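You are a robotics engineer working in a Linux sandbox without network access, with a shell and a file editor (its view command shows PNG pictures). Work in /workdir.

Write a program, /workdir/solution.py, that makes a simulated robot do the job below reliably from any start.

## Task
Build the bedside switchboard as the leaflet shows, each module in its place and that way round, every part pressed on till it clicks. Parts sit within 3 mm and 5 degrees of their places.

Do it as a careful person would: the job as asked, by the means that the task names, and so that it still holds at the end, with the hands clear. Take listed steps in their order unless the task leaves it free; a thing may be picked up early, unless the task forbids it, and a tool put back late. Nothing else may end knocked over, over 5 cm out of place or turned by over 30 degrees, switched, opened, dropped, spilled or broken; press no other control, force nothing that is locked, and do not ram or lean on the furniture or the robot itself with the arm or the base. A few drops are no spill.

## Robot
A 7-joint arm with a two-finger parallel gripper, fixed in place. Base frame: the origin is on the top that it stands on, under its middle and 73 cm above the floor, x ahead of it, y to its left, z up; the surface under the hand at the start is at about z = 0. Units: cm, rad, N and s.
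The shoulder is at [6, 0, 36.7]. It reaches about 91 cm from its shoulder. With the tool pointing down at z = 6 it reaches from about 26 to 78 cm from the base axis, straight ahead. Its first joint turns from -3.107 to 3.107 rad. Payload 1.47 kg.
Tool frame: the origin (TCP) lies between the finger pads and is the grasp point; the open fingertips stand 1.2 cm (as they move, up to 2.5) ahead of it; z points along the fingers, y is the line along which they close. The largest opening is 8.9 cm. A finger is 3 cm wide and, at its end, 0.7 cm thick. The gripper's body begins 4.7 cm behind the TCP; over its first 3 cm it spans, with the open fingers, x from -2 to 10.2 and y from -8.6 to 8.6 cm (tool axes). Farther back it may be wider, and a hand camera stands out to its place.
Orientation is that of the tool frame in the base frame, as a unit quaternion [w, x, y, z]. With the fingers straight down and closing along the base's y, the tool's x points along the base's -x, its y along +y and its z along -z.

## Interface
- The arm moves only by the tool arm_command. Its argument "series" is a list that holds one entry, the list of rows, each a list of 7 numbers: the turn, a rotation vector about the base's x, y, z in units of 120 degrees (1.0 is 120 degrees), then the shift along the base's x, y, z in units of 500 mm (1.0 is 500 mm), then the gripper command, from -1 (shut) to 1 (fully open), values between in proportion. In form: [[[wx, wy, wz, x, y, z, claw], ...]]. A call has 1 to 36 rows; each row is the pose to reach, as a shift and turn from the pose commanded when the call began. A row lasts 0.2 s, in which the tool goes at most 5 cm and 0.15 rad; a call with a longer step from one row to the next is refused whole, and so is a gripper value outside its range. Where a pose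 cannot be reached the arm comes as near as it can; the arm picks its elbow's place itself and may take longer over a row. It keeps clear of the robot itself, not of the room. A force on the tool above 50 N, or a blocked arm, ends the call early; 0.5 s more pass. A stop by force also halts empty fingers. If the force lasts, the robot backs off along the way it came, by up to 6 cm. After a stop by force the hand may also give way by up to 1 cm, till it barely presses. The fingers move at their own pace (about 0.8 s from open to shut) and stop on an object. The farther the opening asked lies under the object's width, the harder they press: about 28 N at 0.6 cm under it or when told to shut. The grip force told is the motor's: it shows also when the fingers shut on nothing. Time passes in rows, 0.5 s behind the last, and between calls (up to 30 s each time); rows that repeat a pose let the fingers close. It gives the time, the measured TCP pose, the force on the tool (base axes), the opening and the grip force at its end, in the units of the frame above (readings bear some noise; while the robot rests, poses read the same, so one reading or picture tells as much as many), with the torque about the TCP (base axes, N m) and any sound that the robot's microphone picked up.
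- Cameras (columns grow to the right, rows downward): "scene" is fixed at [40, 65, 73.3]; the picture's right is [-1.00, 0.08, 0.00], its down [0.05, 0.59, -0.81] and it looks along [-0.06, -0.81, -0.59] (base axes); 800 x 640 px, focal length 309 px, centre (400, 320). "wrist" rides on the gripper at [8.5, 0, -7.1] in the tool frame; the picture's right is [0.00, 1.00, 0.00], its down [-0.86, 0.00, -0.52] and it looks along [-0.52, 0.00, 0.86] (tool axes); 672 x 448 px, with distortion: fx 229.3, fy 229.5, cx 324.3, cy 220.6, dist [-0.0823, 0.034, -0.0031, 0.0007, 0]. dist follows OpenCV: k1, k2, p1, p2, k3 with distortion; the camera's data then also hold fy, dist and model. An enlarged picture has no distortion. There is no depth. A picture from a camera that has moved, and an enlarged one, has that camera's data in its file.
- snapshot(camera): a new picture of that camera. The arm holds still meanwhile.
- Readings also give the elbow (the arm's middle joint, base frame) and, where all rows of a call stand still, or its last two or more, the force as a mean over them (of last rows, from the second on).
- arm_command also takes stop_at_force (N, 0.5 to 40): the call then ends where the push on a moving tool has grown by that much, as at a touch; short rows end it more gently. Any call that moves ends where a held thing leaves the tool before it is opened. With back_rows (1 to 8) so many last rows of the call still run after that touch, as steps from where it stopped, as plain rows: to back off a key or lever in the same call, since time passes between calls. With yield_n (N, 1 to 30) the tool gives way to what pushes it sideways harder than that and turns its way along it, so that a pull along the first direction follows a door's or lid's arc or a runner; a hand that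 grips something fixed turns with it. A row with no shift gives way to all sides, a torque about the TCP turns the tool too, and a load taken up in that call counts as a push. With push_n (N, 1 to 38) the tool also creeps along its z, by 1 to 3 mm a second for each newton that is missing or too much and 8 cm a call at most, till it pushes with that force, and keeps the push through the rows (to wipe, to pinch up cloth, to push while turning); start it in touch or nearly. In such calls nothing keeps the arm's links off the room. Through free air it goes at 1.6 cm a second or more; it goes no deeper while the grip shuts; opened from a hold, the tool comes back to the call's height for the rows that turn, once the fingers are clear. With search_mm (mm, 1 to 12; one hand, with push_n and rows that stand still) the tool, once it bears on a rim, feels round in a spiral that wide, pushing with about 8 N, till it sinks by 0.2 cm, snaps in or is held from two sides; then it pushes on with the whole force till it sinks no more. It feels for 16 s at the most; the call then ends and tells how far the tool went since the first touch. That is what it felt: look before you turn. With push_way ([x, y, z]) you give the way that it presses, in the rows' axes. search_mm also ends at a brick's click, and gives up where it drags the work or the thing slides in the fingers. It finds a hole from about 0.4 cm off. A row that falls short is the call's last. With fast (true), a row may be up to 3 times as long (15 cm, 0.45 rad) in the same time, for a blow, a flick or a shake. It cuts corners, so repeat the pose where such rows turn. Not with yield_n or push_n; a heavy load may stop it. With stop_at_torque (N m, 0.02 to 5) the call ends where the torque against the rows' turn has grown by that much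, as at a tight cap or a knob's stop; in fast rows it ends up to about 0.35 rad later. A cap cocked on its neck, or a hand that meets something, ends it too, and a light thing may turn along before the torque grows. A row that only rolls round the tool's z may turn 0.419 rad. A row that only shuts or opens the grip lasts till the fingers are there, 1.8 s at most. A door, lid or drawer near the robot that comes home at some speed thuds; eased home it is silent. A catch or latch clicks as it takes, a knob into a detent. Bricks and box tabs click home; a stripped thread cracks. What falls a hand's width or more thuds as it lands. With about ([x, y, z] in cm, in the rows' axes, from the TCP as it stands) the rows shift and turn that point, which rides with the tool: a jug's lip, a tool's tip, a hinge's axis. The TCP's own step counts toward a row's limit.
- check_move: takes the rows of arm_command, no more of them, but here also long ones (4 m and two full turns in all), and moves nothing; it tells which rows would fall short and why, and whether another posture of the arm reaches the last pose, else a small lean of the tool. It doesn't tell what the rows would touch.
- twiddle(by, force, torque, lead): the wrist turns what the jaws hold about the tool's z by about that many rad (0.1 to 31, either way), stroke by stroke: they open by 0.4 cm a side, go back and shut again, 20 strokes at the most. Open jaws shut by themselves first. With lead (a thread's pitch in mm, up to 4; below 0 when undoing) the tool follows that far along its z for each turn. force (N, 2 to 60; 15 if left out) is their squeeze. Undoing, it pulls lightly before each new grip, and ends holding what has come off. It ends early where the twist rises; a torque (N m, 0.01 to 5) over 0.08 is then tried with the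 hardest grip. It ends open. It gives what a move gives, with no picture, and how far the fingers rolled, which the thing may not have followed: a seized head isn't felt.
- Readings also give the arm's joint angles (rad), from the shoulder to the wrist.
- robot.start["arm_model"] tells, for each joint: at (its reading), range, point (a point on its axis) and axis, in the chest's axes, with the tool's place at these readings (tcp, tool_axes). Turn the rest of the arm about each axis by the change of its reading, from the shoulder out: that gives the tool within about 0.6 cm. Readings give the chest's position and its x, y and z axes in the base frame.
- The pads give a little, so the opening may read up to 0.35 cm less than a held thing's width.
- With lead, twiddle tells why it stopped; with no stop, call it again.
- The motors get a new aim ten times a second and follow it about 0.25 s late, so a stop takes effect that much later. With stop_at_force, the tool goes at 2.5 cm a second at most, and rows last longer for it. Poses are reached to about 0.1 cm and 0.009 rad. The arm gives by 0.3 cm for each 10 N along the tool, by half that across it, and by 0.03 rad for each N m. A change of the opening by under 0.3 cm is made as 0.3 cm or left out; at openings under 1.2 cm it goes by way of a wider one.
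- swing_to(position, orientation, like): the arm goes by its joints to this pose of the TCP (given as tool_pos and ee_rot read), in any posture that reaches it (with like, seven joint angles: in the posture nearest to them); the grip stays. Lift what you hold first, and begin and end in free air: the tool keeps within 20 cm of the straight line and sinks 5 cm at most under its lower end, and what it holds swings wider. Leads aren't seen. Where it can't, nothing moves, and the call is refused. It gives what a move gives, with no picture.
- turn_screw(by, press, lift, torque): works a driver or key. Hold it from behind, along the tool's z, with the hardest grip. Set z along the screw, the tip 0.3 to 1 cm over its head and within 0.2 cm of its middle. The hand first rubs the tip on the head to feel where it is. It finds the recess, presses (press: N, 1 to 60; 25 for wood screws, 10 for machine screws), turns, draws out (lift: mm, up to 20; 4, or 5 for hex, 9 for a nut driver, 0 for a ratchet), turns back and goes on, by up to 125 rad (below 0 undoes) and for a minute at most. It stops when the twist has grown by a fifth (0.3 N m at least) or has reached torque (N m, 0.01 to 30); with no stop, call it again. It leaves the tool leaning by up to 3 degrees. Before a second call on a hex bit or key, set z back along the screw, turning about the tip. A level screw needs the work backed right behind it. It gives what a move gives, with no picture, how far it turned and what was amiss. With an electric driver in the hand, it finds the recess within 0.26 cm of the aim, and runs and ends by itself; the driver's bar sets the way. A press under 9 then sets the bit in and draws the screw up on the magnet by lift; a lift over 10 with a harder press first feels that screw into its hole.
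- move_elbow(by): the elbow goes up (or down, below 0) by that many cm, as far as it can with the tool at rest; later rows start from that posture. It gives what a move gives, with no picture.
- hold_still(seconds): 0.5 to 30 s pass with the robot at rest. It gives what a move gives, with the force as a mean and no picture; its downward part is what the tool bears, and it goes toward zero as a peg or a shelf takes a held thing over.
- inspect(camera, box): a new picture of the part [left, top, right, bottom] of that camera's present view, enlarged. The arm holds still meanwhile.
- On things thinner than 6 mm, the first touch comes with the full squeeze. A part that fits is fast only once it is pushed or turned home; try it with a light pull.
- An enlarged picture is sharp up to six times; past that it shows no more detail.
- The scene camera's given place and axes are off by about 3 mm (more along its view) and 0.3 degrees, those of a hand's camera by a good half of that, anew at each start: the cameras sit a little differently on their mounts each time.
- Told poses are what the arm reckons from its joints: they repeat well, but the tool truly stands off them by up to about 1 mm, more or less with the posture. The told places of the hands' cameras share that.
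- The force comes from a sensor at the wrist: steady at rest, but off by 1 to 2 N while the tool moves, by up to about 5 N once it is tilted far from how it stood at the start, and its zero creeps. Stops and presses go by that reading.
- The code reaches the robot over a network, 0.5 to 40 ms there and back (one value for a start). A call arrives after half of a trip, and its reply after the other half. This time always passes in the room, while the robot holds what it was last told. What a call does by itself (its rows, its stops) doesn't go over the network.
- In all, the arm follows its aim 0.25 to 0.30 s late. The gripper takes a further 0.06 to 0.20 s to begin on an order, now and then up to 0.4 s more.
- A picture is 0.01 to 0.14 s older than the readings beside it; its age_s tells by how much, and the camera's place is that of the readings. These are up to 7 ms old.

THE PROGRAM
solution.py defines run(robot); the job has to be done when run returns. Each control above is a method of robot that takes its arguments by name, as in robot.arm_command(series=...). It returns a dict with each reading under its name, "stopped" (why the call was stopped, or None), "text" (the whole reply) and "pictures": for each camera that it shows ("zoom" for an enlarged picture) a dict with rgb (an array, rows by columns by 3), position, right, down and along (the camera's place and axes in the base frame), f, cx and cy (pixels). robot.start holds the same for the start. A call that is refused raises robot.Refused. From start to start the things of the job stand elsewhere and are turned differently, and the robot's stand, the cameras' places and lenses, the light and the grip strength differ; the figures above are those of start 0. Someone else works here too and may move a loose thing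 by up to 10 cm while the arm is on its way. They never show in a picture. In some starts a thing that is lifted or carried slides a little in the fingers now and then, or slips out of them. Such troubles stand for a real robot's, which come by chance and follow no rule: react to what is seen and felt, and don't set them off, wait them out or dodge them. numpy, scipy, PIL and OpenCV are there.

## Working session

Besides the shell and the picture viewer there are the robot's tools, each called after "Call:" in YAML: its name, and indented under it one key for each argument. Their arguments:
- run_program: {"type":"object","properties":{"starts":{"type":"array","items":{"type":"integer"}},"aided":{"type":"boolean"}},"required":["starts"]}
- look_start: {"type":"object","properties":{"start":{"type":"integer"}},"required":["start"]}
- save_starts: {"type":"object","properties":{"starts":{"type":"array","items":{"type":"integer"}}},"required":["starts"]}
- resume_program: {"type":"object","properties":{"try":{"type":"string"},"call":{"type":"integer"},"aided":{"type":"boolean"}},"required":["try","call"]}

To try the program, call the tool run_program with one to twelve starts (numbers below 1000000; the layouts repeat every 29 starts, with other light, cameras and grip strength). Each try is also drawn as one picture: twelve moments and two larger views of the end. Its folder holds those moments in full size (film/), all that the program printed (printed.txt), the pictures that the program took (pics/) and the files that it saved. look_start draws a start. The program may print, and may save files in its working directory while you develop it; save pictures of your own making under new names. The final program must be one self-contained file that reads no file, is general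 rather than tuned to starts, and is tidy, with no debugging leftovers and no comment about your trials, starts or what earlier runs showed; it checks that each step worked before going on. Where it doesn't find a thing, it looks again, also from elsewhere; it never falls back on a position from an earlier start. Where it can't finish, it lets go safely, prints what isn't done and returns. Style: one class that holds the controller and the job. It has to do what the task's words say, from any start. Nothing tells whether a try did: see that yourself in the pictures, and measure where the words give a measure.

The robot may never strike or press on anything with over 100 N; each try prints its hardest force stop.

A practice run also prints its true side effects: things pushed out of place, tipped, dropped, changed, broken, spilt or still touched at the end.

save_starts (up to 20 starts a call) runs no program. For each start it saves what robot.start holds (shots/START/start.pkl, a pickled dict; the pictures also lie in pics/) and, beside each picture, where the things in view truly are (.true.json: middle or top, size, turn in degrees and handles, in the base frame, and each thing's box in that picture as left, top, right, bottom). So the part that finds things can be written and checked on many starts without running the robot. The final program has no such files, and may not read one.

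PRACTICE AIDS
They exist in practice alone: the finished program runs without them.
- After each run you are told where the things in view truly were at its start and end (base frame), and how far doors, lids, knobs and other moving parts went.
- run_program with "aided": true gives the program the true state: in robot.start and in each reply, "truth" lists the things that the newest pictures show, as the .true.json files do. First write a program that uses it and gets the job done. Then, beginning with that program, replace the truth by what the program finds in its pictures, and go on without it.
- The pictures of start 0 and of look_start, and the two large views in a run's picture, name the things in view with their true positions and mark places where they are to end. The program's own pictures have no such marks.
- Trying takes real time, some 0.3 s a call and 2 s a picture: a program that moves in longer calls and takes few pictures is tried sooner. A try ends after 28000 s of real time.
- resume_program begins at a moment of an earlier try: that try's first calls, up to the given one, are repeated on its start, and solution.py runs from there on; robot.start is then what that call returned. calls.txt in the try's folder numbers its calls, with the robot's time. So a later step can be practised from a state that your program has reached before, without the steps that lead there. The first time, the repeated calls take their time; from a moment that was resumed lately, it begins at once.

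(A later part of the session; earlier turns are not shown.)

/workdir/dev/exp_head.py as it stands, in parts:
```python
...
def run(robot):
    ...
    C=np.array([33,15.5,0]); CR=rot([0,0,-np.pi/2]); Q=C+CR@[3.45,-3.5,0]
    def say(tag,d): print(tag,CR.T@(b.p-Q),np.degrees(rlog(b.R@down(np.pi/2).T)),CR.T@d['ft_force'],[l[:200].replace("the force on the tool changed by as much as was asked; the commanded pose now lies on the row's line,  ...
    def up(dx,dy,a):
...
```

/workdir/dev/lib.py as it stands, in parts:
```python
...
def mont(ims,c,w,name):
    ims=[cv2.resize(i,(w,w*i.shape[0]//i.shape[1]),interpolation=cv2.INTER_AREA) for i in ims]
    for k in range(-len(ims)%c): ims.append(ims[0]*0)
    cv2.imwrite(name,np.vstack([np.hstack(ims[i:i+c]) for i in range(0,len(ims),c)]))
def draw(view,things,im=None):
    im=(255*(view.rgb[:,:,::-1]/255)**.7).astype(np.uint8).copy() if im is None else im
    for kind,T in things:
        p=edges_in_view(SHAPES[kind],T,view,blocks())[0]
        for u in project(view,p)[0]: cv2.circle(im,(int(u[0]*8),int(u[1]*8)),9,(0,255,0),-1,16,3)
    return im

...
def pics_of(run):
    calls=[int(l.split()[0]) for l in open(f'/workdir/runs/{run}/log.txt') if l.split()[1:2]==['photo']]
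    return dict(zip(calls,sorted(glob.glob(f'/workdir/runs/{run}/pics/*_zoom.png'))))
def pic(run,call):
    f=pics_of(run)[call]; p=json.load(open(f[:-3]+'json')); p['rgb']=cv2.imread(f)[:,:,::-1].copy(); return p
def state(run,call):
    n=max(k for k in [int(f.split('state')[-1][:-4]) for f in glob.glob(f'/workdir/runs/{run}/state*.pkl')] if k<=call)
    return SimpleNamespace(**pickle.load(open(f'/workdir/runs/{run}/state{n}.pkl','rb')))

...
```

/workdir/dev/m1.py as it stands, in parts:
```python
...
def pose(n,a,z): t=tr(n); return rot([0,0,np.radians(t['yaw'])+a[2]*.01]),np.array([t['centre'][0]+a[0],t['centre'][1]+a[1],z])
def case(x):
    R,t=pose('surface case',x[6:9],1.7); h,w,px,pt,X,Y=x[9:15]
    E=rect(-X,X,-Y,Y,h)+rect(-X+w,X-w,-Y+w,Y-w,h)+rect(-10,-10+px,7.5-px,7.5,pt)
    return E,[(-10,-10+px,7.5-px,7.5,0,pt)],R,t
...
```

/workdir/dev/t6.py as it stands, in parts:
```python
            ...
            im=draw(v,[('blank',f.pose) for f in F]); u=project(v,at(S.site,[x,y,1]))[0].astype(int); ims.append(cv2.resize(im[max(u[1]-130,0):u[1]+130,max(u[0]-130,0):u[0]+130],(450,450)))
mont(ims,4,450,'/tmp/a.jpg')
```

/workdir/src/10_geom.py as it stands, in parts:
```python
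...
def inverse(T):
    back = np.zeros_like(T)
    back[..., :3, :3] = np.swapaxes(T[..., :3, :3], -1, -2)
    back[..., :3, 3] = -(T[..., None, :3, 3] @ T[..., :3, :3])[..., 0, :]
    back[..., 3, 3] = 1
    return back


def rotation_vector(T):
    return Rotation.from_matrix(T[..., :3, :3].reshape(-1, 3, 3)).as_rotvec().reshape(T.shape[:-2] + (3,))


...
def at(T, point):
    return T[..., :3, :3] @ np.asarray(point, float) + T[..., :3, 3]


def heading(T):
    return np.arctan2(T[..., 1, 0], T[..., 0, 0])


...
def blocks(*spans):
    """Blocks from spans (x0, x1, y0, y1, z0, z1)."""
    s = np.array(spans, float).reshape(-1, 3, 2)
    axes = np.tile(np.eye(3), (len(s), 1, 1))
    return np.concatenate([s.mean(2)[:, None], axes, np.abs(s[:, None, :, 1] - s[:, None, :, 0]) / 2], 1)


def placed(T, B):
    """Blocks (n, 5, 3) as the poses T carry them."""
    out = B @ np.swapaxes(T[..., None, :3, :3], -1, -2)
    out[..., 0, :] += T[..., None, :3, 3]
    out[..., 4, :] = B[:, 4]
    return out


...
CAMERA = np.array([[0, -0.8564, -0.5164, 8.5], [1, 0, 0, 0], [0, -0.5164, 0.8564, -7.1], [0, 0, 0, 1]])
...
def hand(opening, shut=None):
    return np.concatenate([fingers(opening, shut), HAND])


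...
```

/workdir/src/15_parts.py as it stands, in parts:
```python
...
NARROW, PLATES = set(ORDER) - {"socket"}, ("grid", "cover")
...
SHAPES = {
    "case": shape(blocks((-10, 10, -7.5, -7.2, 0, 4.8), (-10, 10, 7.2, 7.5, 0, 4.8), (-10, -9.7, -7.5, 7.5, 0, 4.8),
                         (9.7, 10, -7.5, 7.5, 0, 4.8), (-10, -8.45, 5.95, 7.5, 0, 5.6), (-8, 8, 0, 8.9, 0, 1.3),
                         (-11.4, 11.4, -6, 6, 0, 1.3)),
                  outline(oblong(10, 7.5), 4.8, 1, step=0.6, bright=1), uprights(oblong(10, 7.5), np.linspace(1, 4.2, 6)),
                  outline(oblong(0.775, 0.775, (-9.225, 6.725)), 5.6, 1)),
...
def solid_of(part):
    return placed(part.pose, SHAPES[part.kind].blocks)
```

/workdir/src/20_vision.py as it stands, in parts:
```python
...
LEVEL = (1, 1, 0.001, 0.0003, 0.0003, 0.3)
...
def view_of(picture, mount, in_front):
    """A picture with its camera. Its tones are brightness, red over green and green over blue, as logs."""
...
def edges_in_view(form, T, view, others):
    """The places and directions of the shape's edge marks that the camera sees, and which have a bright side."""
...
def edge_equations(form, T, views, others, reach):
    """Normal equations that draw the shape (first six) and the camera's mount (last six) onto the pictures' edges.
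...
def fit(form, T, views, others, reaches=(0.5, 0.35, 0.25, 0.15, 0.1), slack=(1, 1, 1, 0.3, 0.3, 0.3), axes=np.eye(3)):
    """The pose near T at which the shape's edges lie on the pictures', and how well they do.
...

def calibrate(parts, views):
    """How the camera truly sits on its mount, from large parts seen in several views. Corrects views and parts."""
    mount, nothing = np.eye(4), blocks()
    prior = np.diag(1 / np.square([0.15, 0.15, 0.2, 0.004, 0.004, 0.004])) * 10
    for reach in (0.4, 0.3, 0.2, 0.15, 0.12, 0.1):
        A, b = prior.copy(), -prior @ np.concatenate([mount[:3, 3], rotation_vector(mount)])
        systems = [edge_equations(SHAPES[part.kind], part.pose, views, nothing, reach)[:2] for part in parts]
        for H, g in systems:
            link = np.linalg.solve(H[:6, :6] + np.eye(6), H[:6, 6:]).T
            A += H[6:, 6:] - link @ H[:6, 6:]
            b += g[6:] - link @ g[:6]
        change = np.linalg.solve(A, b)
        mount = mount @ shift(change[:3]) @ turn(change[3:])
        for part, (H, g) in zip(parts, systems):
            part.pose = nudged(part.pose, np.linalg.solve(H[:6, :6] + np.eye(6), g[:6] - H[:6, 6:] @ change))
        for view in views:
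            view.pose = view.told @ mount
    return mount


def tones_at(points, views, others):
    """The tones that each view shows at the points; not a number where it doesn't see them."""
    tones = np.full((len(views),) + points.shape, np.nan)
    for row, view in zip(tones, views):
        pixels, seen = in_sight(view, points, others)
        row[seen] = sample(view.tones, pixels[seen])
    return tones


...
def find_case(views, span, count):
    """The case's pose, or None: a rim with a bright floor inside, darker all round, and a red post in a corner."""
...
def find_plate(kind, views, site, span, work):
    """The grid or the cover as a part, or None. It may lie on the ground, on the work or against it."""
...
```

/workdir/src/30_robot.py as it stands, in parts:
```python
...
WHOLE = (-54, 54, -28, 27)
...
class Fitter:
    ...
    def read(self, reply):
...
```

```bash
cd /workdir; grep -c "blocked" runs/02[1-7]_start*/log.txt | grep -v ":0"; cd dev; cat >> lib.py <<'EOF'

def survey_views(run,lo=0,hi=None,tag='views_of<survey',mount=np.eye(4)):
    L=[l.split() for l in open(f'/workdir/runs/{run}/log.txt') if l.split()[1:2]==['photo']]
    L=[int(l[0]) for l in L if int(l[0])>lo and (hi is None or int(l[0])<=hi) and l[2].startswith(tag)]; V=[]
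    for c in L[:24]:
        p=pic(run,c); T=view_of(p,np.eye(4),blocks()).told@inverse(CAMERA); v=view_of(p,mount,placed(T,hand(8.88)[:-2])); v.rgb=p['rgb']; v.call=c; V.append(v)
    return V
EOF
python3 - <<'EOF'
from lib import *
seen=set()
for r in sorted(glob.glob('/workdir/runs/02[2367]_start*')):
    r=r.split('/')[-1]; n=int(r.split('start')[1])%29
    if n in seen: continue
    seen.add(n); S=state(r,75); L=open(f'/workdir/runs/{r}/log.txt').read().split('\n')
    p=np.array(L[0].split('[')[1].split(']')[0].split(),float)
    print(n,'site',S.site[:2,3].round(),round(np.degrees(heading(S.site))),'start',p.round(),'in site',at(inverse(S.site),p).round(),'looks',sum('photo find_site' in l for l in L))
EOF
```

```text
runs/027_start23/log.txt:6
0 site [45. -2.] -135 start [ 30. -20.  27.] in site [24.  2. 27.] looks 1
1 site [48.  2.] -135 start [36.  2. 34.] in site [ 9. -9. 34.] looks 1
10 site [49.  2.] -135 start [34. 11. 32.] in site [  4. -16.  32.] looks 1
12 site [45. -2.] -135 start [ 33. -13.  34.] in site [16.  0. 34.] looks 1
2 site [33. 16.] -90 start [20. 30. 29.] in site [-14. -13.  29.] looks 1
9 site [41.  6.] -45 start [25. 26. 35.] in site [-26.   3.  35.] looks 1
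5 site [ 36. -33.] -180 start [ 29. -21.  34.] in site [  6. -12.  34.] looks 1
6 site [45. -2.] -135 start [ 32. -17.  30.] in site [20.  1. 30.] looks 1
13 site [ 33. -14.] -90 start [35.  9. 37.] in site [-24.   2.  37.] looks 1
14 site [45.  5.] -135 start [35. -6. 30.] in site [15.  2. 30.] looks 1
15 site [45.  5.] -135 start [36.  2. 29.] in site [ 9. -4. 29.] looks 1
16 site [ 30. -33.] -180 start [35. -7. 29.] in site [ -5. -26.  29.] looks 2
17 site [ 33. -15.] -90 start [35. -6. 32.] in site [-8.  2. 32.] looks 1
18 site [41. -5.] -135 start [35. -6. 36.] in site [ 5. -4. 36.] looks 1
19 site [33. 15.] -90 start [36. -2. 29.] in site [17.  3. 29.] looks 1
4 site [38. -2.] -135 start [35.  9. 34.] in site [-5. -9. 34.] looks 1
7 site [ 33. -14.] -90 start [ 15. -33.  27.] in site [ 18. -18.  27.] looks 1
20 site [33.  6.] -90 start [36. -2. 36.] in site [ 8.  3. 36.] looks 1
21 site [33. 25.] -90 start [17. 32. 35.] in site [ -6. -16.  35.] looks 2
22 site [33. 15.] -90 start [ 34. -11.  29.] in site [27.  1. 29.] looks 1
23 site [28. 31.] -90 start [27. 24. 34.] in site [ 7. -1. 34.] looks 2
24 site [41. -5.] -135 start [ 22. -29.  36.] in site [30.  3. 36.] looks 1
25 site [45. -2.] -135 start [ 28. -23.  26.] in site [27.  3. 26.] looks 1
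26 site [41.  6.] -45 start [25. 26. 33.] in site [-25.   3.  33.] looks 1
27 site [33. -4.] -90 start [ 24. -26.  28.] in site [22. -9. 28.] looks 1
28 site [41.  2.] -135 start [35.  7. 27.] in site [ 1. -8. 27.] looks 1
```

```bash
cd /workdir/dev; rm -f /tmp/*.jpg; python3 - <<'EOF'
from lib import *
run='027_start23'; S=state(run,60); V=survey_views(run,0,52,mount=S.mount)
parts=[S.built[0]]+[p for p in S.loose if p.kind in PLATES]
for v in V:
    out=[]
    for p in parts:
        n=len(edges_in_view(SHAPES[p.kind],p.pose,v,blocks())[0])
        if n>30:
            T,m=fit(SHAPES[p.kind],p.pose,[v],blocks(),slack=LEVEL); out.append(f"{p.kind} {n} m0 {edge_equations(SHAPES[p.kind],p.pose,[v],blocks(),.1)[2]:.2f} m {m:.2f} {(S.site.T@(T-p.pose)[:,3])[:2]}")
    print(v.call,at(inverse(S.site),v.pose[:3,3]).round(),*out,sep=' | ')
ims=[draw(v,[(p.kind,p.pose) for p in parts]) for v in V[:8]]
mont([cv2.resize(i,(500,450)) for i in ims]+[cv2.resize(cv2.imread(pics_of(run)[c]),(500,450)) for c in (3,)],3,500,'/tmp/a.jpg')
EOF
```

```text
13 | [ 0.  6. 39.] | case 128 m0 0.76 m 0.80 [0.07 0.02] | grid 48 m0 0.42 m 0.99 [ 0.11 -0.04]
14 | [ 0.  6. 39.] | case 128 m0 0.77 m 0.82 [0.07 0.02] | cover 34 m0 0.91 m 1.00 [0.03 0.08]
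16 | [-20.  12.  31.] | case 150 m0 0.64 m 0.80 [0.13 0.03] | grid 66 m0 0.26 m 0.99 [ 0.23 -0.03]
17 | [-20.  12.  31.] | case 119 m0 0.73 m 0.87 [0.12 0.03] | cover 118 m0 0.80 m 0.98 [0.22 0.05]
19 | [  0. -19.  32.] | case 140 m0 0.61 m 0.87 [-0.08 -0.16] | grid 197 m0 0.63 m 0.96 [-0.04 -0.12] | cover 203 m0 0.94 m 0.95 [0.   0.03]
20 | [  0. -19.  32.] | case 91 m0 0.37 m 0.78 [-0.05 -0.18]
22 | [21. 12. 31.] | case 147 m0 0.73 m 0.82 [ 0.   -0.07] | grid 143 m0 0.66 m 0.86 [-0.06 -0.18] | cover 61 m0 0.95 m 0.98 [-0.01 -0.03]
23 | [21. 12. 31.] | case 129 m0 0.77 m 0.83 [ 0.01 -0.05] | cover 79 m0 0.97 m 0.98 [-0.   -0.01]
27 | [-34.   6.  39.] | grid 320 m0 0.82 m 0.84 [ 0.03 -0.02]
28 | [-34.   6.  39.] | case 46 m0 0.66 m 0.88 [-0.05  0.22] | grid 241 m0 0.78 m 0.83 [ 0.05 -0.04]
30 | [-41.  13.  37.] | grid 320 m0 0.63 m 0.85 [ 0.22 -0.  ]
31 | [-41.  13.  37.] | grid 150 m0 0.65 m 0.83 [ 0.24 -0.01]
33 | [-34. -19.  32.] | grid 320 m0 0.94 m 0.94 [-0.01  0.01]
34 | [-34. -19.  32.] | grid 107 m0 0.96 m 0.97 [-0.02  0.  ]
36 | [-13.  12.  31.] | grid 320 m0 0.58 m 0.95 [-0.02 -0.19]
37 | [-13.  12.  31.] | grid 57 m0 0.53 m 0.99 [-0.02 -0.16]
41 | [34.  6. 39.] | cover 246 m0 0.96 m 0.97 [ 0.02 -0.  ]
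42 | [34.  6. 39.] | cover 204 m0 0.97 m 0.97 [0.01 0.01]
45 | [14. 12. 31.] | cover 246 m0 0.71 m 0.97 [0.22 0.02]
46 | [14. 12. 31.] | cover 172 m0 0.72 m 0.98 [0.22 0.02]
48 | [27. -7. 37.] | cover 236 m0 0.72 m 0.93 [-0.02 -0.08]
49 | [27. -7. 37.] | cover 86 m0 0.49 m 0.97 [-0.02 -0.11]
51 | [55. 13. 31.] | cover 231 m0 0.39 m 0.48 [-0.11  0.01]
52 | [55. 13. 31.] | cover 221 m0 0.44 m 0.61 [-0.08 -0.19]
```

View /tmp/a.jpg

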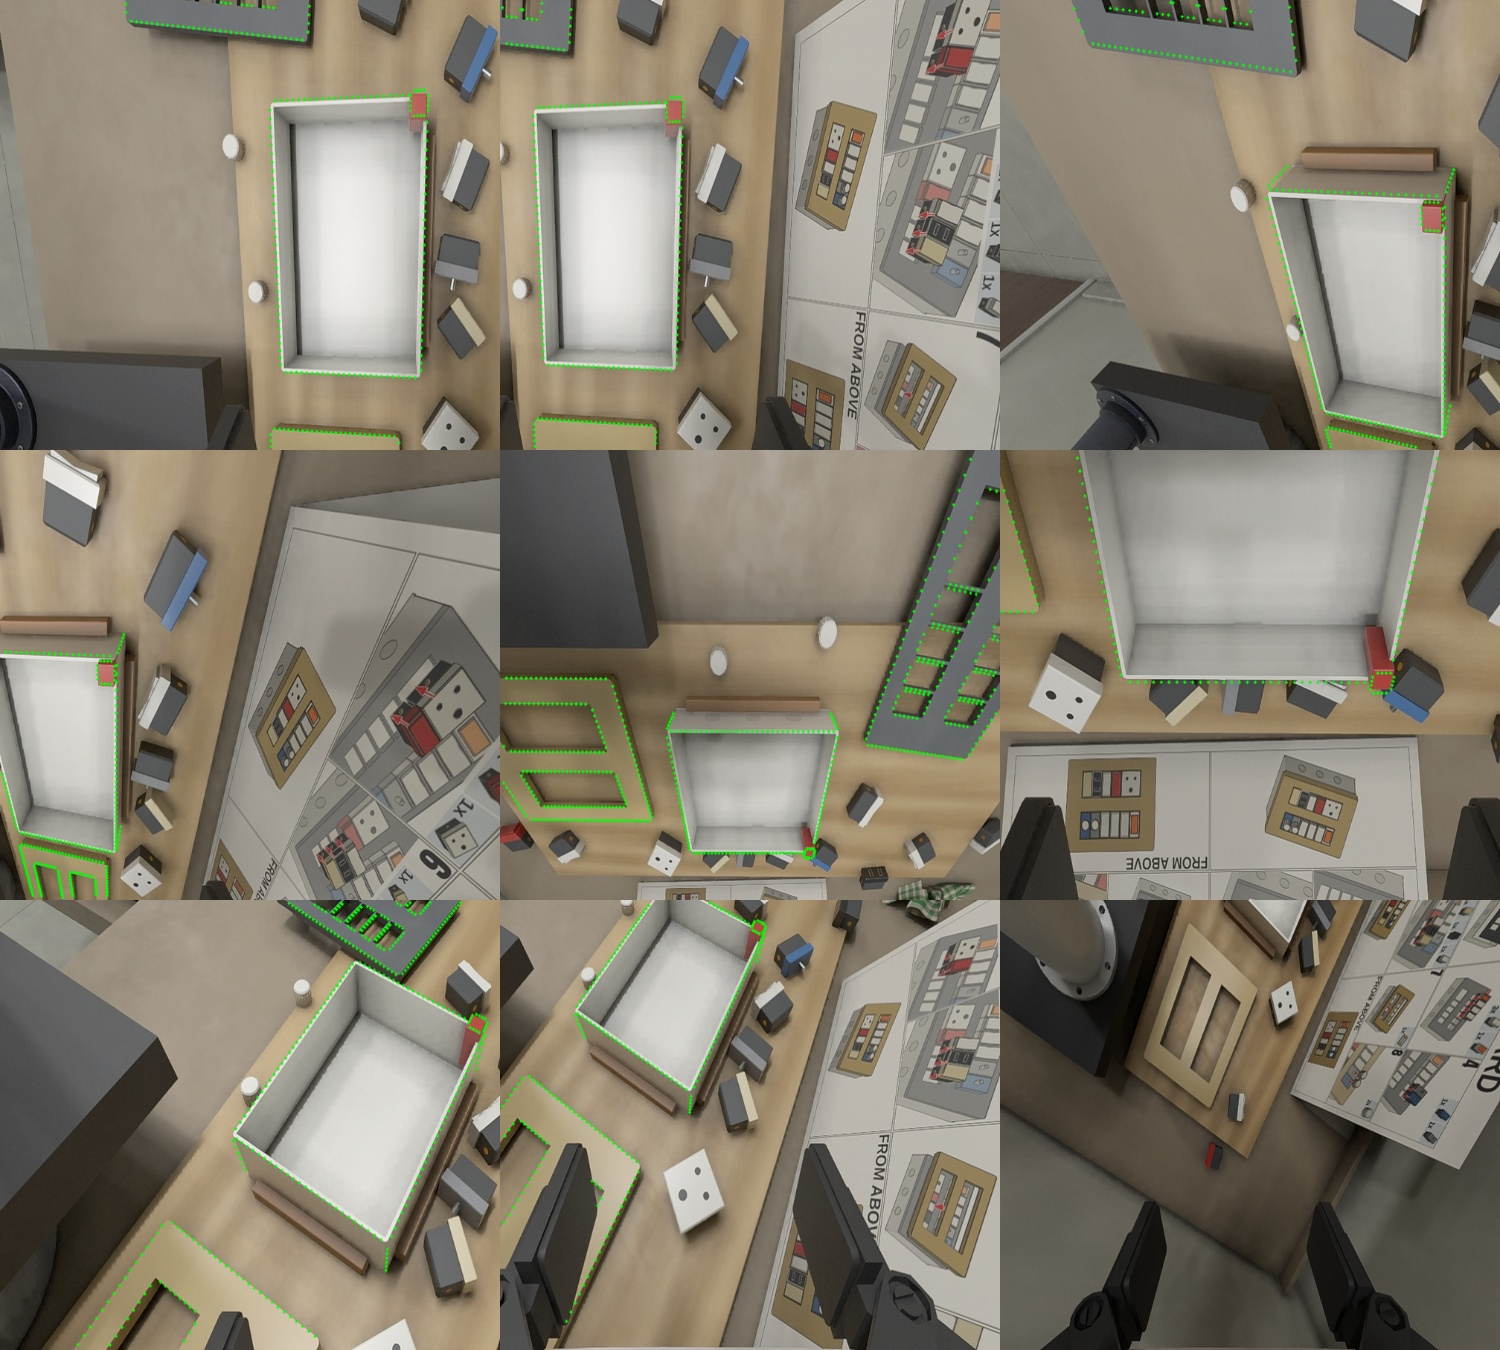

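```bash
cd /workdir/dev; cat > t_cal.py <<'EOF'
from lib import *
import copy
src=open('/workdir/src/20_vision.py').read()
code=src[src.index('def calibrate'):src.index('def tones_at')]
def variant(reaches,pr):
    g=dict(globals()); exec(code.replace('(0.4, 0.3, 0.2, 0.15, 0.12, 0.1)',repr(reaches)).replace(')) * 10',f')) * {pr}'),g); return g['calibrate']
VAR=[variant((0.4, 0.3, 0.2, 0.15, 0.12, 0.1),10),variant((0.6,0.6,0.5,0.5,0.4,0.4,0.3,0.3,0.2,0.2,0.15,0.12,0.1),10),variant((0.6,0.6,0.5,0.5,0.4,0.4,0.3,0.3,0.2,0.2,0.15,0.12,0.1),2)]
for run in sys.argv[1:]:
    first=min(int(f.split('state')[-1][:-4]) for f in glob.glob(f'/workdir/runs/{run}/state*.pkl'))
    S=state(run,first); V=survey_views(run,0,first); case=S.built[0]
    pose=find_case(V,(S.site[0,3]-20,S.site[0,3]+20,S.site[1,3]-20,S.site[1,3]+20),3); case.pose=fit(SHAPES['case'],pose,V,blocks())[0]
    plates=[find_plate(k,V,S.site,WHOLE,solid_of(case)) for k in PLATES]
    for c in VAR:
        for v in V: v.pose=v.told
        P=copy.deepcopy([case]+plates); t=time.time(); M=c(P,V)
        print(run,M[:3,3],rotation_vector(M)*1000,np.array([edge_equations(SHAPES[p.kind],p.pose,V,blocks(),.1)[2] for p in P]),'z',np.array([p.pose[2,3] for p in P]),P[0].pose[:2,3],round(time.time()-t,1),flush=True)
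EOF
(OMP_NUM_THREADS=1 python3 t_cal.py 027_start23 027_start25 026_start15 027_start22 > /tmp/c1.txt &  OMP_NUM_THREADS=1 python3 t_cal.py 027_start28 026_start36 026_start44 027_start21 > /tmp/c2.txt; wait); cat /tmp/c1.txt /tmp/c2.txt
```

```text
027_start23 [-0.07  0.05 -0.11] [ 0.52 -2.33  0.1 ] [0.66 0.7  0.73] z [1.73 1.58 1.53] [28.15 30.54] 0.3
027_start23 [-0.24  0.05 -0.24] [-0.74 -2.98  1.19] [0.85 0.87 0.93] z [1.76 1.7  1.69] [27.98 30.44] 0.7
027_start23 [-0.28  0.05 -0.26] [-0.92 -2.02  1.52] [0.85 0.87 0.93] z [1.76 1.7  1.69] [27.97 30.44] 0.7
027_start25 [ 0.17 -0.08  0.33] [-2.32  1.6  -0.99] [0.84 0.88 0.94] z [1.72 1.65 1.65] [44.94 -1.76] 0.3
027_start25 [ 0.17 -0.08  0.34] [-2.43  1.75 -0.89] [0.85 0.88 0.94] z [1.72 1.65 1.65] [44.93 -1.76] 0.7
027_start25 [ 0.18 -0.11  0.35] [-2.87  1.46 -0.89] [0.85 0.88 0.94] z [1.71 1.64 1.65] [44.93 -1.76] 0.7
026_start15 [ 0.02 -0.06  0.11] [2.11 0.71 0.55] [0.64 0.77 0.79] z [1.73 1.66 1.6 ] [44.99  5.19] 0.3
026_start15 [ 0.01 -0.06  0.1 ] [3.7  1.12 1.43] [0.63 0.8  0.82] z [1.72 1.72 1.56] [44.94  5.3 ] 0.7
026_start15 [ 0.02 -0.01  0.12] [4.99 1.03 1.97] [0.63 0.8  0.83] z [1.72 1.72 1.55] [44.95  5.29] 0.7
027_start22 [0.09 0.02 0.08] [-0.87 -0.53 -0.11] [0.74 0.81 0.82] z [1.74 1.58 1.62] [33.02 15.44] 0.3
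027_start22 [0.09 0.03 0.08] [-0.69 -0.27 -0.53] [0.74 0.81 0.82] z [1.75 1.57 1.63] [33.01 15.44] 0.7
027_start22 [0.13 0.02 0.1 ] [-0.69 -1.47 -0.43] [0.75 0.81 0.82] z [1.74 1.57 1.62] [33.02 15.44] 0.7
027_start28 [-0.02  0.07  0.19] [ 0.11 -1.28 -3.02] [0.7  0.79 0.83] z [1.76 1.55 1.62] [41.34  1.71] 0.3
027_start28 [-0.04  0.09  0.2 ] [ 0.11 -1.17 -3.42] [0.71 0.79 0.83] z [1.75 1.57 1.62] [41.31  1.72] 0.7
027_start28 [-0.02  0.16  0.22] [ 1.93 -1.62 -3.86] [0.71 0.8  0.84] z [1.75 1.58 1.62] [41.31  1.72] 0.7
026_start36 [0.1  0.03 0.12] [-2.08 -0.62 -1.62] [0.73 0.78 0.78] z [1.83 1.66 1.77] [ 32.99 -14.43] 0.3
026_start36 [0.11 0.09 0.15] [-2.29  0.45 -3.56] [0.81 0.89 0.91] z [1.84 1.72 1.71] [ 32.98 -14.34] 0.7
026_start36 [0.17 0.1  0.17] [-2.13 -0.78 -4.45] [0.83 0.88 0.91] z [1.84 1.71 1.71] [ 32.97 -14.34] 0.7
026_start44 [ 0.02 -0.23  0.1 ] [ 4.58 -0.9  -1.18] [0.85 0.87 0.94] z [1.71 1.64 1.65] [44.93  5.3 ] 0.3
026_start44 [ 0.02 -0.24  0.11] [ 4.73 -0.95 -1.33] [0.84 0.87 0.95] z [1.7  1.64 1.65] [44.92  5.31] 0.7
026_start44 [ 0.05 -0.24  0.12] [ 4.69 -1.52 -1.58] [0.85 0.87 0.95] z [1.69 1.64 1.64] [44.92  5.32] 0.7
027_start21 [ 0.02 -0.01  0.2 ] [-0.58 -1.64 -3.37] [0.79 0.84 0.89] z [1.7  1.39 1.63] [32.95 25.41] 0.3
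027_start21 [ 0.01 -0.02  0.2 ] [-0.68 -1.65 -3.49] [0.79 0.84 0.89] z [1.69 1.39 1.63] [32.95 25.41] 0.6
027_start21 [ 0.05 -0.03  0.21] [-0.9  -2.48 -4.1 ] [0.79 0.84 0.88] z [1.69 1.39 1.63] [32.95 25.42] 0.6
```

```bash
cd /workdir/dev; sed -i 's/^VAR=.*/VAR=[variant(tuple(np.geomspace(0.7,0.1,14).tolist()),3),variant(tuple(np.geomspace(0.8,0.1,30).tolist()),3),variant(tuple(np.geomspace(0.8,0.1,60).tolist()),1)]/' t_cal.py; (OMP_NUM_THREADS=1 python3 t_cal.py 027_start23 027_start96 026_start15 027_start22 026_start43 > /tmp/c1.txt &  OMP_NUM_THREADS=1 python3 t_cal.py 027_start28 026_start36 026_start33 027_start21 023_start6 > /tmp/c2.txt; wait); cat /tmp/c1.txt /tmp/c2.txt
```

```text
027_start23 [-0.27  0.05 -0.25] [-0.86 -2.21  1.47] [0.85 0.87 0.93] z [1.76 1.7  1.69] [27.97 30.44] 0.7
027_start23 [-0.27  0.05 -0.25] [-0.81 -2.29  1.46] [0.85 0.87 0.93] z [1.76 1.7  1.69] [27.98 30.44] 1.6
027_start23 [-0.28  0.05 -0.26] [-0.83 -1.98  1.56] [0.85 0.87 0.93] z [1.76 1.7  1.69] [27.97 30.44] 2.9
027_start96 [-0.02  0.01 -0.04] [-3.23 -0.22 -0.42] [0.83 0.86 0.88] z [1.74 1.61 1.63] [40.6   6.09] 0.7
027_start96 [-0.02  0.01 -0.04] [-3.23 -0.03 -0.41] [0.82 0.86 0.88] z [1.74 1.61 1.63] [40.6   6.09] 1.5
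027_start96 [-0.03 -0.   -0.04] [-3.46  0.04 -0.43] [0.82 0.86 0.88] z [1.74 1.61 1.63] [40.6   6.09] 2.9
026_start15 [ 0.01 -0.02  0.12] [4.65 1.09 1.82] [0.63 0.8  0.82] z [1.72 1.72 1.56] [44.95  5.29] 0.8
026_start15 [ 0.01 -0.04  0.1 ] [4.2  1.16 1.62] [0.63 0.8  0.82] z [1.73 1.72 1.56] [44.94  5.3 ] 1.5
026_start15 [ 0.02 -0.03  0.11] [4.64 1.09 1.66] [0.63 0.8  0.82] z [1.72 1.72 1.56] [44.94  5.3 ] 3.0
027_start22 [0.12 0.02 0.1 ] [-0.74 -1.11 -0.5 ] [0.75 0.81 0.82] z [1.74 1.57 1.62] [33.02 15.44] 0.7
027_start22 [0.11 0.02 0.09] [-0.8  -1.01 -0.56] [0.75 0.81 0.82] z [1.74 1.57 1.62] [33.01 15.44] 1.6
027_start22 [0.14 0.   0.1 ] [-1.21 -1.78 -0.36] [0.75 0.81 0.82] z [1.73 1.57 1.62] [33.02 15.44] 3.2
026_start43 [-0.02 -0.03  0.1 ] [-0.27 -3.45 -0.16] [0.77 0.84 0.91] z [1.71 1.62 1.64] [44.95  5.28] 0.7
026_start43 [-0.02 -0.04  0.09] [-0.4  -3.45 -0.19] [0.76 0.84 0.91] z [1.71 1.62 1.64] [44.95  5.28] 1.6
026_start43 [-0.01 -0.04  0.1 ] [-0.51 -3.7  -0.25] [0.76 0.84 0.91] z [1.71 1.62 1.63] [44.94  5.28] 3.1
027_start28 [-0.03  0.14  0.21] [ 1.3  -1.48 -3.82] [0.71 0.8  0.83] z [1.75 1.57 1.62] [41.31  1.72] 0.7
027_start28 [-0.03  0.13  0.21] [ 1.1  -1.43 -3.84] [0.71 0.8  0.83] z [1.75 1.58 1.63] [41.3   1.72] 1.5
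027_start28 [-0.02  0.16  0.22] [ 1.85 -1.65 -4.  ] [0.71 0.8  0.83] z [1.75 1.58 1.63] [41.3   1.72] 2.9
026_start36 [0.16 0.1  0.17] [-2.12 -0.55 -4.27] [0.83 0.88 0.91] z [1.84 1.71 1.71] [ 32.97 -14.34] 0.7
026_start36 [0.15 0.1  0.17] [-1.99 -0.49 -4.17] [0.82 0.88 0.91] z [1.84 1.71 1.71] [ 32.97 -14.34] 1.4
026_start36 [0.17 0.11 0.17] [-1.84 -1.02 -4.4 ] [0.83 0.88 0.91] z [1.84 1.71 1.71] [ 32.97 -14.34] 2.7
026_start33 [-0.12  0.2   0.21] [ 1.48 -4.4   4.01] [0.8  0.85 0.87] z [1.88 1.76 1.9 ] [37.77 -1.84] 0.7
026_start33 [-0.11  0.2   0.21] [ 1.5  -4.43  3.97] [0.8  0.85 0.87] z [1.88 1.76 1.9 ] [37.77 -1.84] 1.5
026_start33 [-0.11  0.25  0.22] [ 3.01 -4.68  4.16] [0.8  0.85 0.87] z [1.88 1.77 1.9 ] [37.77 -1.84] 3.0
027_start21 [ 0.04 -0.03  0.21] [-0.86 -2.3  -3.99] [0.79 0.84 0.88] z [1.69 1.39 1.63] [32.95 25.42] 0.7
027_start21 [ 0.04 -0.02  0.21] [-0.84 -2.25 -3.93] [0.79 0.84 0.89] z [1.69 1.39 1.63] [32.95 25.41] 1.4
027_start21 [ 0.05 -0.03  0.21] [-0.9  -2.57 -4.11] [0.79 0.84 0.88] z [1.69 1.39 1.64] [32.95 25.41] 2.7
023_start6 [ 0.08 -0.18 -0.39] [ 2.54 -2.67  0.67] [0.85 0.89 0.95] z [1.62 1.64 1.6 ] [44.83 -1.76] 0.7
023_start6 [ 0.08 -0.18 -0.4 ] [ 2.55 -2.68  0.65] [0.85 0.89 0.95] z [1.62 1.65 1.61] [44.83 -1.76] 1.6
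023_start6 [ 0.09 -0.18 -0.4 ] [ 2.47 -2.92  0.63] [0.85 0.89 0.95] z [1.63 1.65 1.61] [44.83 -1.76] 3.3
```

```bash
cd /workdir; for s in 28 21 20; do echo "#### $s"; awk '/== step 12/,/== step 13/' runs/027_start$s/log.txt | grep -v "photo\|view_from_above\|<look\|missing\|confirm [^c]\|stock [^c]" | cut -c1-150 | sed 's/STOP stopped in row//; s/the force on the tool//' | head -75; done
```

```text
#### 28
== step 12 cover call 415 cpu 84
   seat [-0.12  0.07 -0.  ] 0.0003 
!!  the cover can't be reached
== step 12 cover call 420 cpu 84
   stock cover [26.99 -2.52  2.44] up 1.00 m 0.83
!!  the cover can't be reached
== step 12 cover call 429 cpu 85
   stock cover [27.   -2.51  2.42] up 1.00 m 0.85
!!  the cover can't be reached
== step 12 cover call 439 cpu 87
   stock cover [27.   -2.49  2.42] up 1.00 m 0.83
449 813.0 grip<pick<do_step  [34.55  9.21 34.07] w 3.73 F [ 0.  -0.4  0.3]   
450 816.0 <genexpr><travel<pick  [24.8  -2.45  9.73] w 3.73 F [ 0.3 -1.1  0.1]   
   confirm cover [26.91 -2.53  2.42] up 1.00 m 0.87 moved [0.04 0.09 0.  ] True 
452 819.2 approach<pick<do_step {'stop_at_force': 6} [26.16 -2.54  4.88] w 3.73 F [ 0.5 -0.9  0.2]   
453 821.1 pick<do_step  [26.1  -2.51  4.89] w 2.31 F [ 0.8 -1.   0.9]   
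454 823.6 withdraw<pick<do_step  [27.11  1.33  9.42] w 2.31 F [ 0.3 -0.9 -0.7]   
455 825.2 <genexpr><travel<hover  [15.26  5.84 18.09] w 2.31 F [ 0.6 -0.8 -0.3]   
456 827.5 <genexpr><travel<hover  [-0.76 -0.07 14.97] w 2.31 F [ 0.7 -1.  -0.5]   
   hold cover [-0.03 -0.03 -0.  ] [ 0. -0.  0.] 
458 830.2 set_in<do_step {'stop_at_force': 4} [-0.75 -0.05 11.59] w 2.31 F [ 0.4 -0.4 -0.1]    7:  changed by 
459 833.0 set_in<do_step  [-0.86 -0.22 14.91] w 2.31 F [ 0.4 -0.3 -0.5]   
   hold cover [ 0.02 -0.   -0.06] [ 0. -0.  0.] 
461 836.0 set_in<do_step {'stop_at_force': 4} [-0.82 -0.01 11.59] w 2.31 F [ 0.8 -0.7  0.3]    7:  changed by 
462 838.0 set_in<do_step  [-0.79 -0.05 14.87] w 2.31 F [ 0.3 -1.1 -0.3]   
   hold cover [-0.03 -0.03 -0.02] [ 0. -0.  0.] 
464 841.0 set_in<do_step {'stop_at_force': 4} [-0.78 -0.12 11.53] w 2.31 F [ 0.8 -0.4  0.1]    7:  changed by 
465 842.9 set_in<do_step  [-0.87  0.01 14.9 ] w 2.31 F [ 0.7 -0.6 -0.6]   
!!  the cover won't go into its place
466 844.8 <genexpr><travel<put  [24.45 -1.63 10.04] w 2.31 F [13.3 -3.1  0.9]   
467 845.9 put<recover {'stop_at_force': 3} [24.54 -1.59 10.01] w 2.38 F [ 1.1 -1.9 -0.9]    2:  changed by as 
468 847.3 let_go<put<recover  [24.51 -1.58 10.01] w 3.56 F [ 0.6 -0.8  0.5]   
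469 848.9 withdraw<put<recover  [22.98 -1.66 14.85] w 3.56 F [ 0.9 -0.7  0.1]   
== step 12 cover call 469 cpu 88
470 849.9 grip<pick<do_step  [22.99 -1.68 14.85] w 3.56 F [ 0.9 -0.6  0. ]   
471 852.0 <genexpr><travel<pick  [23.1  -1.62  9.78] w 3.56 F [ 0.5 -0.5  0.4]   
   confirm cover [25.14 -1.62  2.5 ] up 1.00 m 0.76 moved [ 0.14  0.14 -0.  ] True 
473 855.1 approach<pick<do_step {'stop_at_force': 6} [24.46 -1.62  5.03] w 3.56 F [ 0.5 -0.8  0.6]   
474 856.5 pick<do_step  [24.42 -1.66  5.03] w 2.31 F [ 0.6 -0.5  1. ]   
475 858.9 withdraw<pick<do_step  [27.3   1.14  9.48] w 2.31 F [ 0.6 -0.4 -1. ]   
476 860.6 <genexpr><travel<hover  [15.63  5.94 18.22] w 2.31 F [ 0.8 -0.7 -0.7]   
477 862.8 <genexpr><travel<hover  [-0.74 -0.15 15.1 ] w 2.31 F [ 0.9 -0.5 -0.6]   
   hold cover [-0.02 -0.1   0.05] [ 0.   -0.01  0.  ] 
479 865.6 set_in<do_step {'stop_at_force': 4} [-0.72  0.01 11.58] w 2.31 F [ 0.2 -0.9  1.4]    7:  changed by 
480 867.0 let_go<do_step  [-0.71  0.   11.57] w 3.07 F [ 0.8 -0.8  0.3]   
481 868.2 do_step  [-0.68 -0.03 14.56] w 3.07 F [ 0.5 -0.9  0.2]   
482 869.8 grip<press_home<do_step  [-0.69 -0.03 14.57] w 0.0 F [ 0.3 -0.8  0. ]   
483 871.2 <genexpr><travel<hover  [-0.02 -0.11 13.82] w 0.0 F [ 0.7 -0.1  0.2]   
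484 873.9 press_home<do_step {'stop_at_force': 5} [ 0.01 -0.07 10.9 ] w 0.0 F [0.6 0.  1. ]    7:  changed by 
485 876.1 push<press<press_home {'push_n': 36, 'yield_n': 2} [-0.   -0.05 10.73] w 0.0 F [-2.5 -0.3 35.1]  HEARD snap 
486 877.7 push<press<press_home {'push_n': 2, 'yield_n': 2} [ 0.43 -0.44 10.78] w 0.0 F [ 2.2 -1.   3.8]   
487 879.7 press_home<do_step  [ 0.44 -0.55 13.45] w 0.0 F [ 0.5 -0.3  0.2]   
== step 13 knob call 487 cpu 88
#### 21
== step 12 cover call 480 cpu 96
   seat [-0.05 -0.04 -0.  ] -0.0005 
486 879.5 grip<pick<do_step  [ 0.01  0.02 20.95] w 3.68 F [ 0.3  0.3 -0.5]   
487 881.3 <genexpr><travel<pick  [27.   -2.56 10.05] w 3.68 F [0.5 0.1 0.1]   
   confirm cover [26.95 -2.47  2.43] up 1.00 m 0.93 moved [0.04 0.02 0.  ] True 
489 884.3 approach<pick<do_step {'stop_at_force': 6} [26.9  -2.49  5.07] w 3.68 F [ 0.7  0.4 -0.2]   
490 886.1 pick<do_step  [26.9  -2.47  5.07] w 2.32 F [1.1 1.1 0.9]   
491 887.6 withdraw<pick<do_step  [26.88 -2.55  9.51] w 1.48 F [ 0.4  0.7 -0.6]    4: the held thing left the tool; the commanded po
!!  the cover slipped out of the fingers
== step 12 cover call 491 cpu 97
   stock cover [26.96 -2.47  2.35] up 1.00 m 0.92
505 911.9 grip<pick<do_step  [37.85 11.23 32.18] w 3.68 F [ 0.9  0.1 -0.4]   
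506 914.2 <genexpr><travel<pick  [26.91 -2.47 10.  ] w 3.68 F [ 0.6  0.3 -0.2]   
   confirm cover [26.94 -2.42  2.35] up 1.00 m 0.77 moved [0.05 0.02 0.  ] True 
508 917.3 approach<pick<do_step {'stop_at_force': 6} [26.98 -2.45  4.97] w 3.68 F [ 0.7 -0.2 -0.3]   
509 919.3 pick<do_step  [26.95 -2.47  4.99] w 2.32 F [ 0.2  0.7 -0.3]   
510 920.9 withdraw<pick<do_step  [26.94 -2.48  9.49] w 2.32 F [ 0.4  0.4 -1.2]   
511 922.4 <genexpr><travel<hover  [15.09  2.33 19.  ] w 2.32 F [ 0.8  0.  -1.4]   
512 923.7 <genexpr><travel<hover  [ 0.   -0.12 15.16] w 2.32 F [ 0.7  0.3 -1.1] dq 0.16  
   hold cover [ 0.02 -0.05 -0.06] [ 0.  0. -0.] 
514 926.8 set_in<do_step {'stop_at_force': 4} [ 0.06 -0.03 11.25] w 2.32 F [0.4 0.1 0.5]    9:  changed by as 
515 928.1 let_go<do_step  [ 0.06 -0.03 11.24] w 3.08 F [ 0.5  0.4 -0.1]   
516 929.2 do_step  [ 0.09 -0.02 14.23] w 3.08 F [ 0.6  0.1 -0.4]   
517 930.7 grip<press_home<do_step  [ 0.08 -0.03 14.2 ] w 0.0 F [ 0.4  0.2 -0.2]   
518 931.8 <genexpr><travel<hover  [-0.02 -0.09 13.78] w 0.0 F [ 0.7 -0.1 -0.4] dq 0.17  
519 934.6 press_home<do_step {'stop_at_force': 5} [ 0.02 -0.05 10.85] w 0.0 F [0.5 0.2 0.5]    7:  changed by 
520 936.7 push<press<press_home {'push_n': 36, 'yield_n': 2} [ 0.01 -0.03 10.73] w 0.0 F [-2.2 -3.2 36.5]  HEARD snap 
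521 938.2 push<press<press_home {'push_n': 2, 'yield_n': 2} [ 0.36 -0.44 10.75] w 0.0 F [0.8 2.1 3.8]   
522 939.3 press_home<do_step  [ 0.45 -0.57 13.59] w 0.0 F [ 0.7  0.2 -0.1]   
== step 13 knob call 522 cpu 99
#### 20
== step 12 cover call 414 cpu 72
   seat [-0.09  0.01 -0.  ] -0.0005 
420 805.8 grip<pick<do_step  [-0.01 -0.02 20.99] w 3.69 F [ 0.2 -0.2  0.8]   
421 807.8 <genexpr><travel<pick  [27.   -2.58 10.08] w 3.69 F [0.4 0.2 0.6] dq 0.12  
   confirm cover [27.05 -2.54  2.47] up 1.00 m 0.93 moved [-0.01 -0.03 -0.  ] True 
423 810.9 approach<pick<do_step {'stop_at_force': 6} [27.07 -2.49  5.13] w 3.69 F [ 0.  -0.2  1. ]   
424 812.6 pick<do_step  [27.07 -2.5   5.15] w 2.32 F [ 0.4 -0.3  1.9]   
425 814.2 withdraw<pick<do_step  [26.98 -2.56  9.6 ] w 2.32 F [ 0.2 -0.3 -0.2]   
426 815.9 <genexpr><travel<hover  [12.89  2.24 18.82] w 2.32 F [ 0.1 -0.3  0. ]   
427 818.0 <genexpr><travel<hover  [-0.04  0.01 15.24] w 1.48 F [ 0.2 -0.1  0.9]   STOP the held thing left the tool; the commanded pose is now the mea
!!  the cover slipped out of the fingers
== step 12 cover call 427 cpu 72
   stock cover [-0.17  0.74  8.89] up 1.00 m 0.84
442 886.6 grip<press_home<do_step  [-0.01  0.04 21.02] w 0.0 F [ 0.1 -0.2  0.8]   
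443 888.0 <genexpr><travel<hover  [-0.24  0.68 13.74] w 0.0 F [ 0.1 -0.2  0.7]   
444 889.7 press_home<do_step {'stop_at_force': 5} [-0.18  0.77 12.17] w 0.0 F [ 0.  -0.2  1.4]    4:  changed 
445 892.8 press_home<do_step {'push_n': 5} [ 0.03 -0.07 11.84] w 0.0 F [-1.7 -0.3  7.6]   
446 894.0 press_home<do_step  [ 0.01 -0.08 14.65] w 0.0 F [0.  0.  0.4]   
452 921.4 grip<press_home<do_step  [ 0.01  0.08 20.97] w 0.0 F [ 0.3 -0.1  0.7]   
453 922.8 <genexpr><travel<hover  [-0.04  0.15 13.71] w 0.0 F [0.3 0.1 1. ]   
454 924.8 press_home<do_step {'stop_at_force': 5} [-0.05  0.2  11.86] w 0.0 F [0.2 0.1 1.5]    5:  changed by 
455 926.7 press_home<do_step {'push_n': 5} [-0.06  0.03 11.83] w 0.0 F [ 1.5 -0.1  3.5]   
456 928.7 push<press<press_home {'push_n': 36, 'yield_n': 2} [ 0.24 -0.59 10.8 ] w 0.0 F [-0.6  0.   2.7]  HEARD snap  7: the force
457 930.2 push<press<press_home {'push_n': 2, 'yield_n': 2} [ 0.23 -0.52 10.79] w 0.0 F [0.2 0.  0.9]   
458 931.3 press_home<do_step  [ 0.25 -0.6  13.75] w 0.0 F [ 0.4 -0.1  0.8]   
== step 13 knob call 458 cpu 127
```

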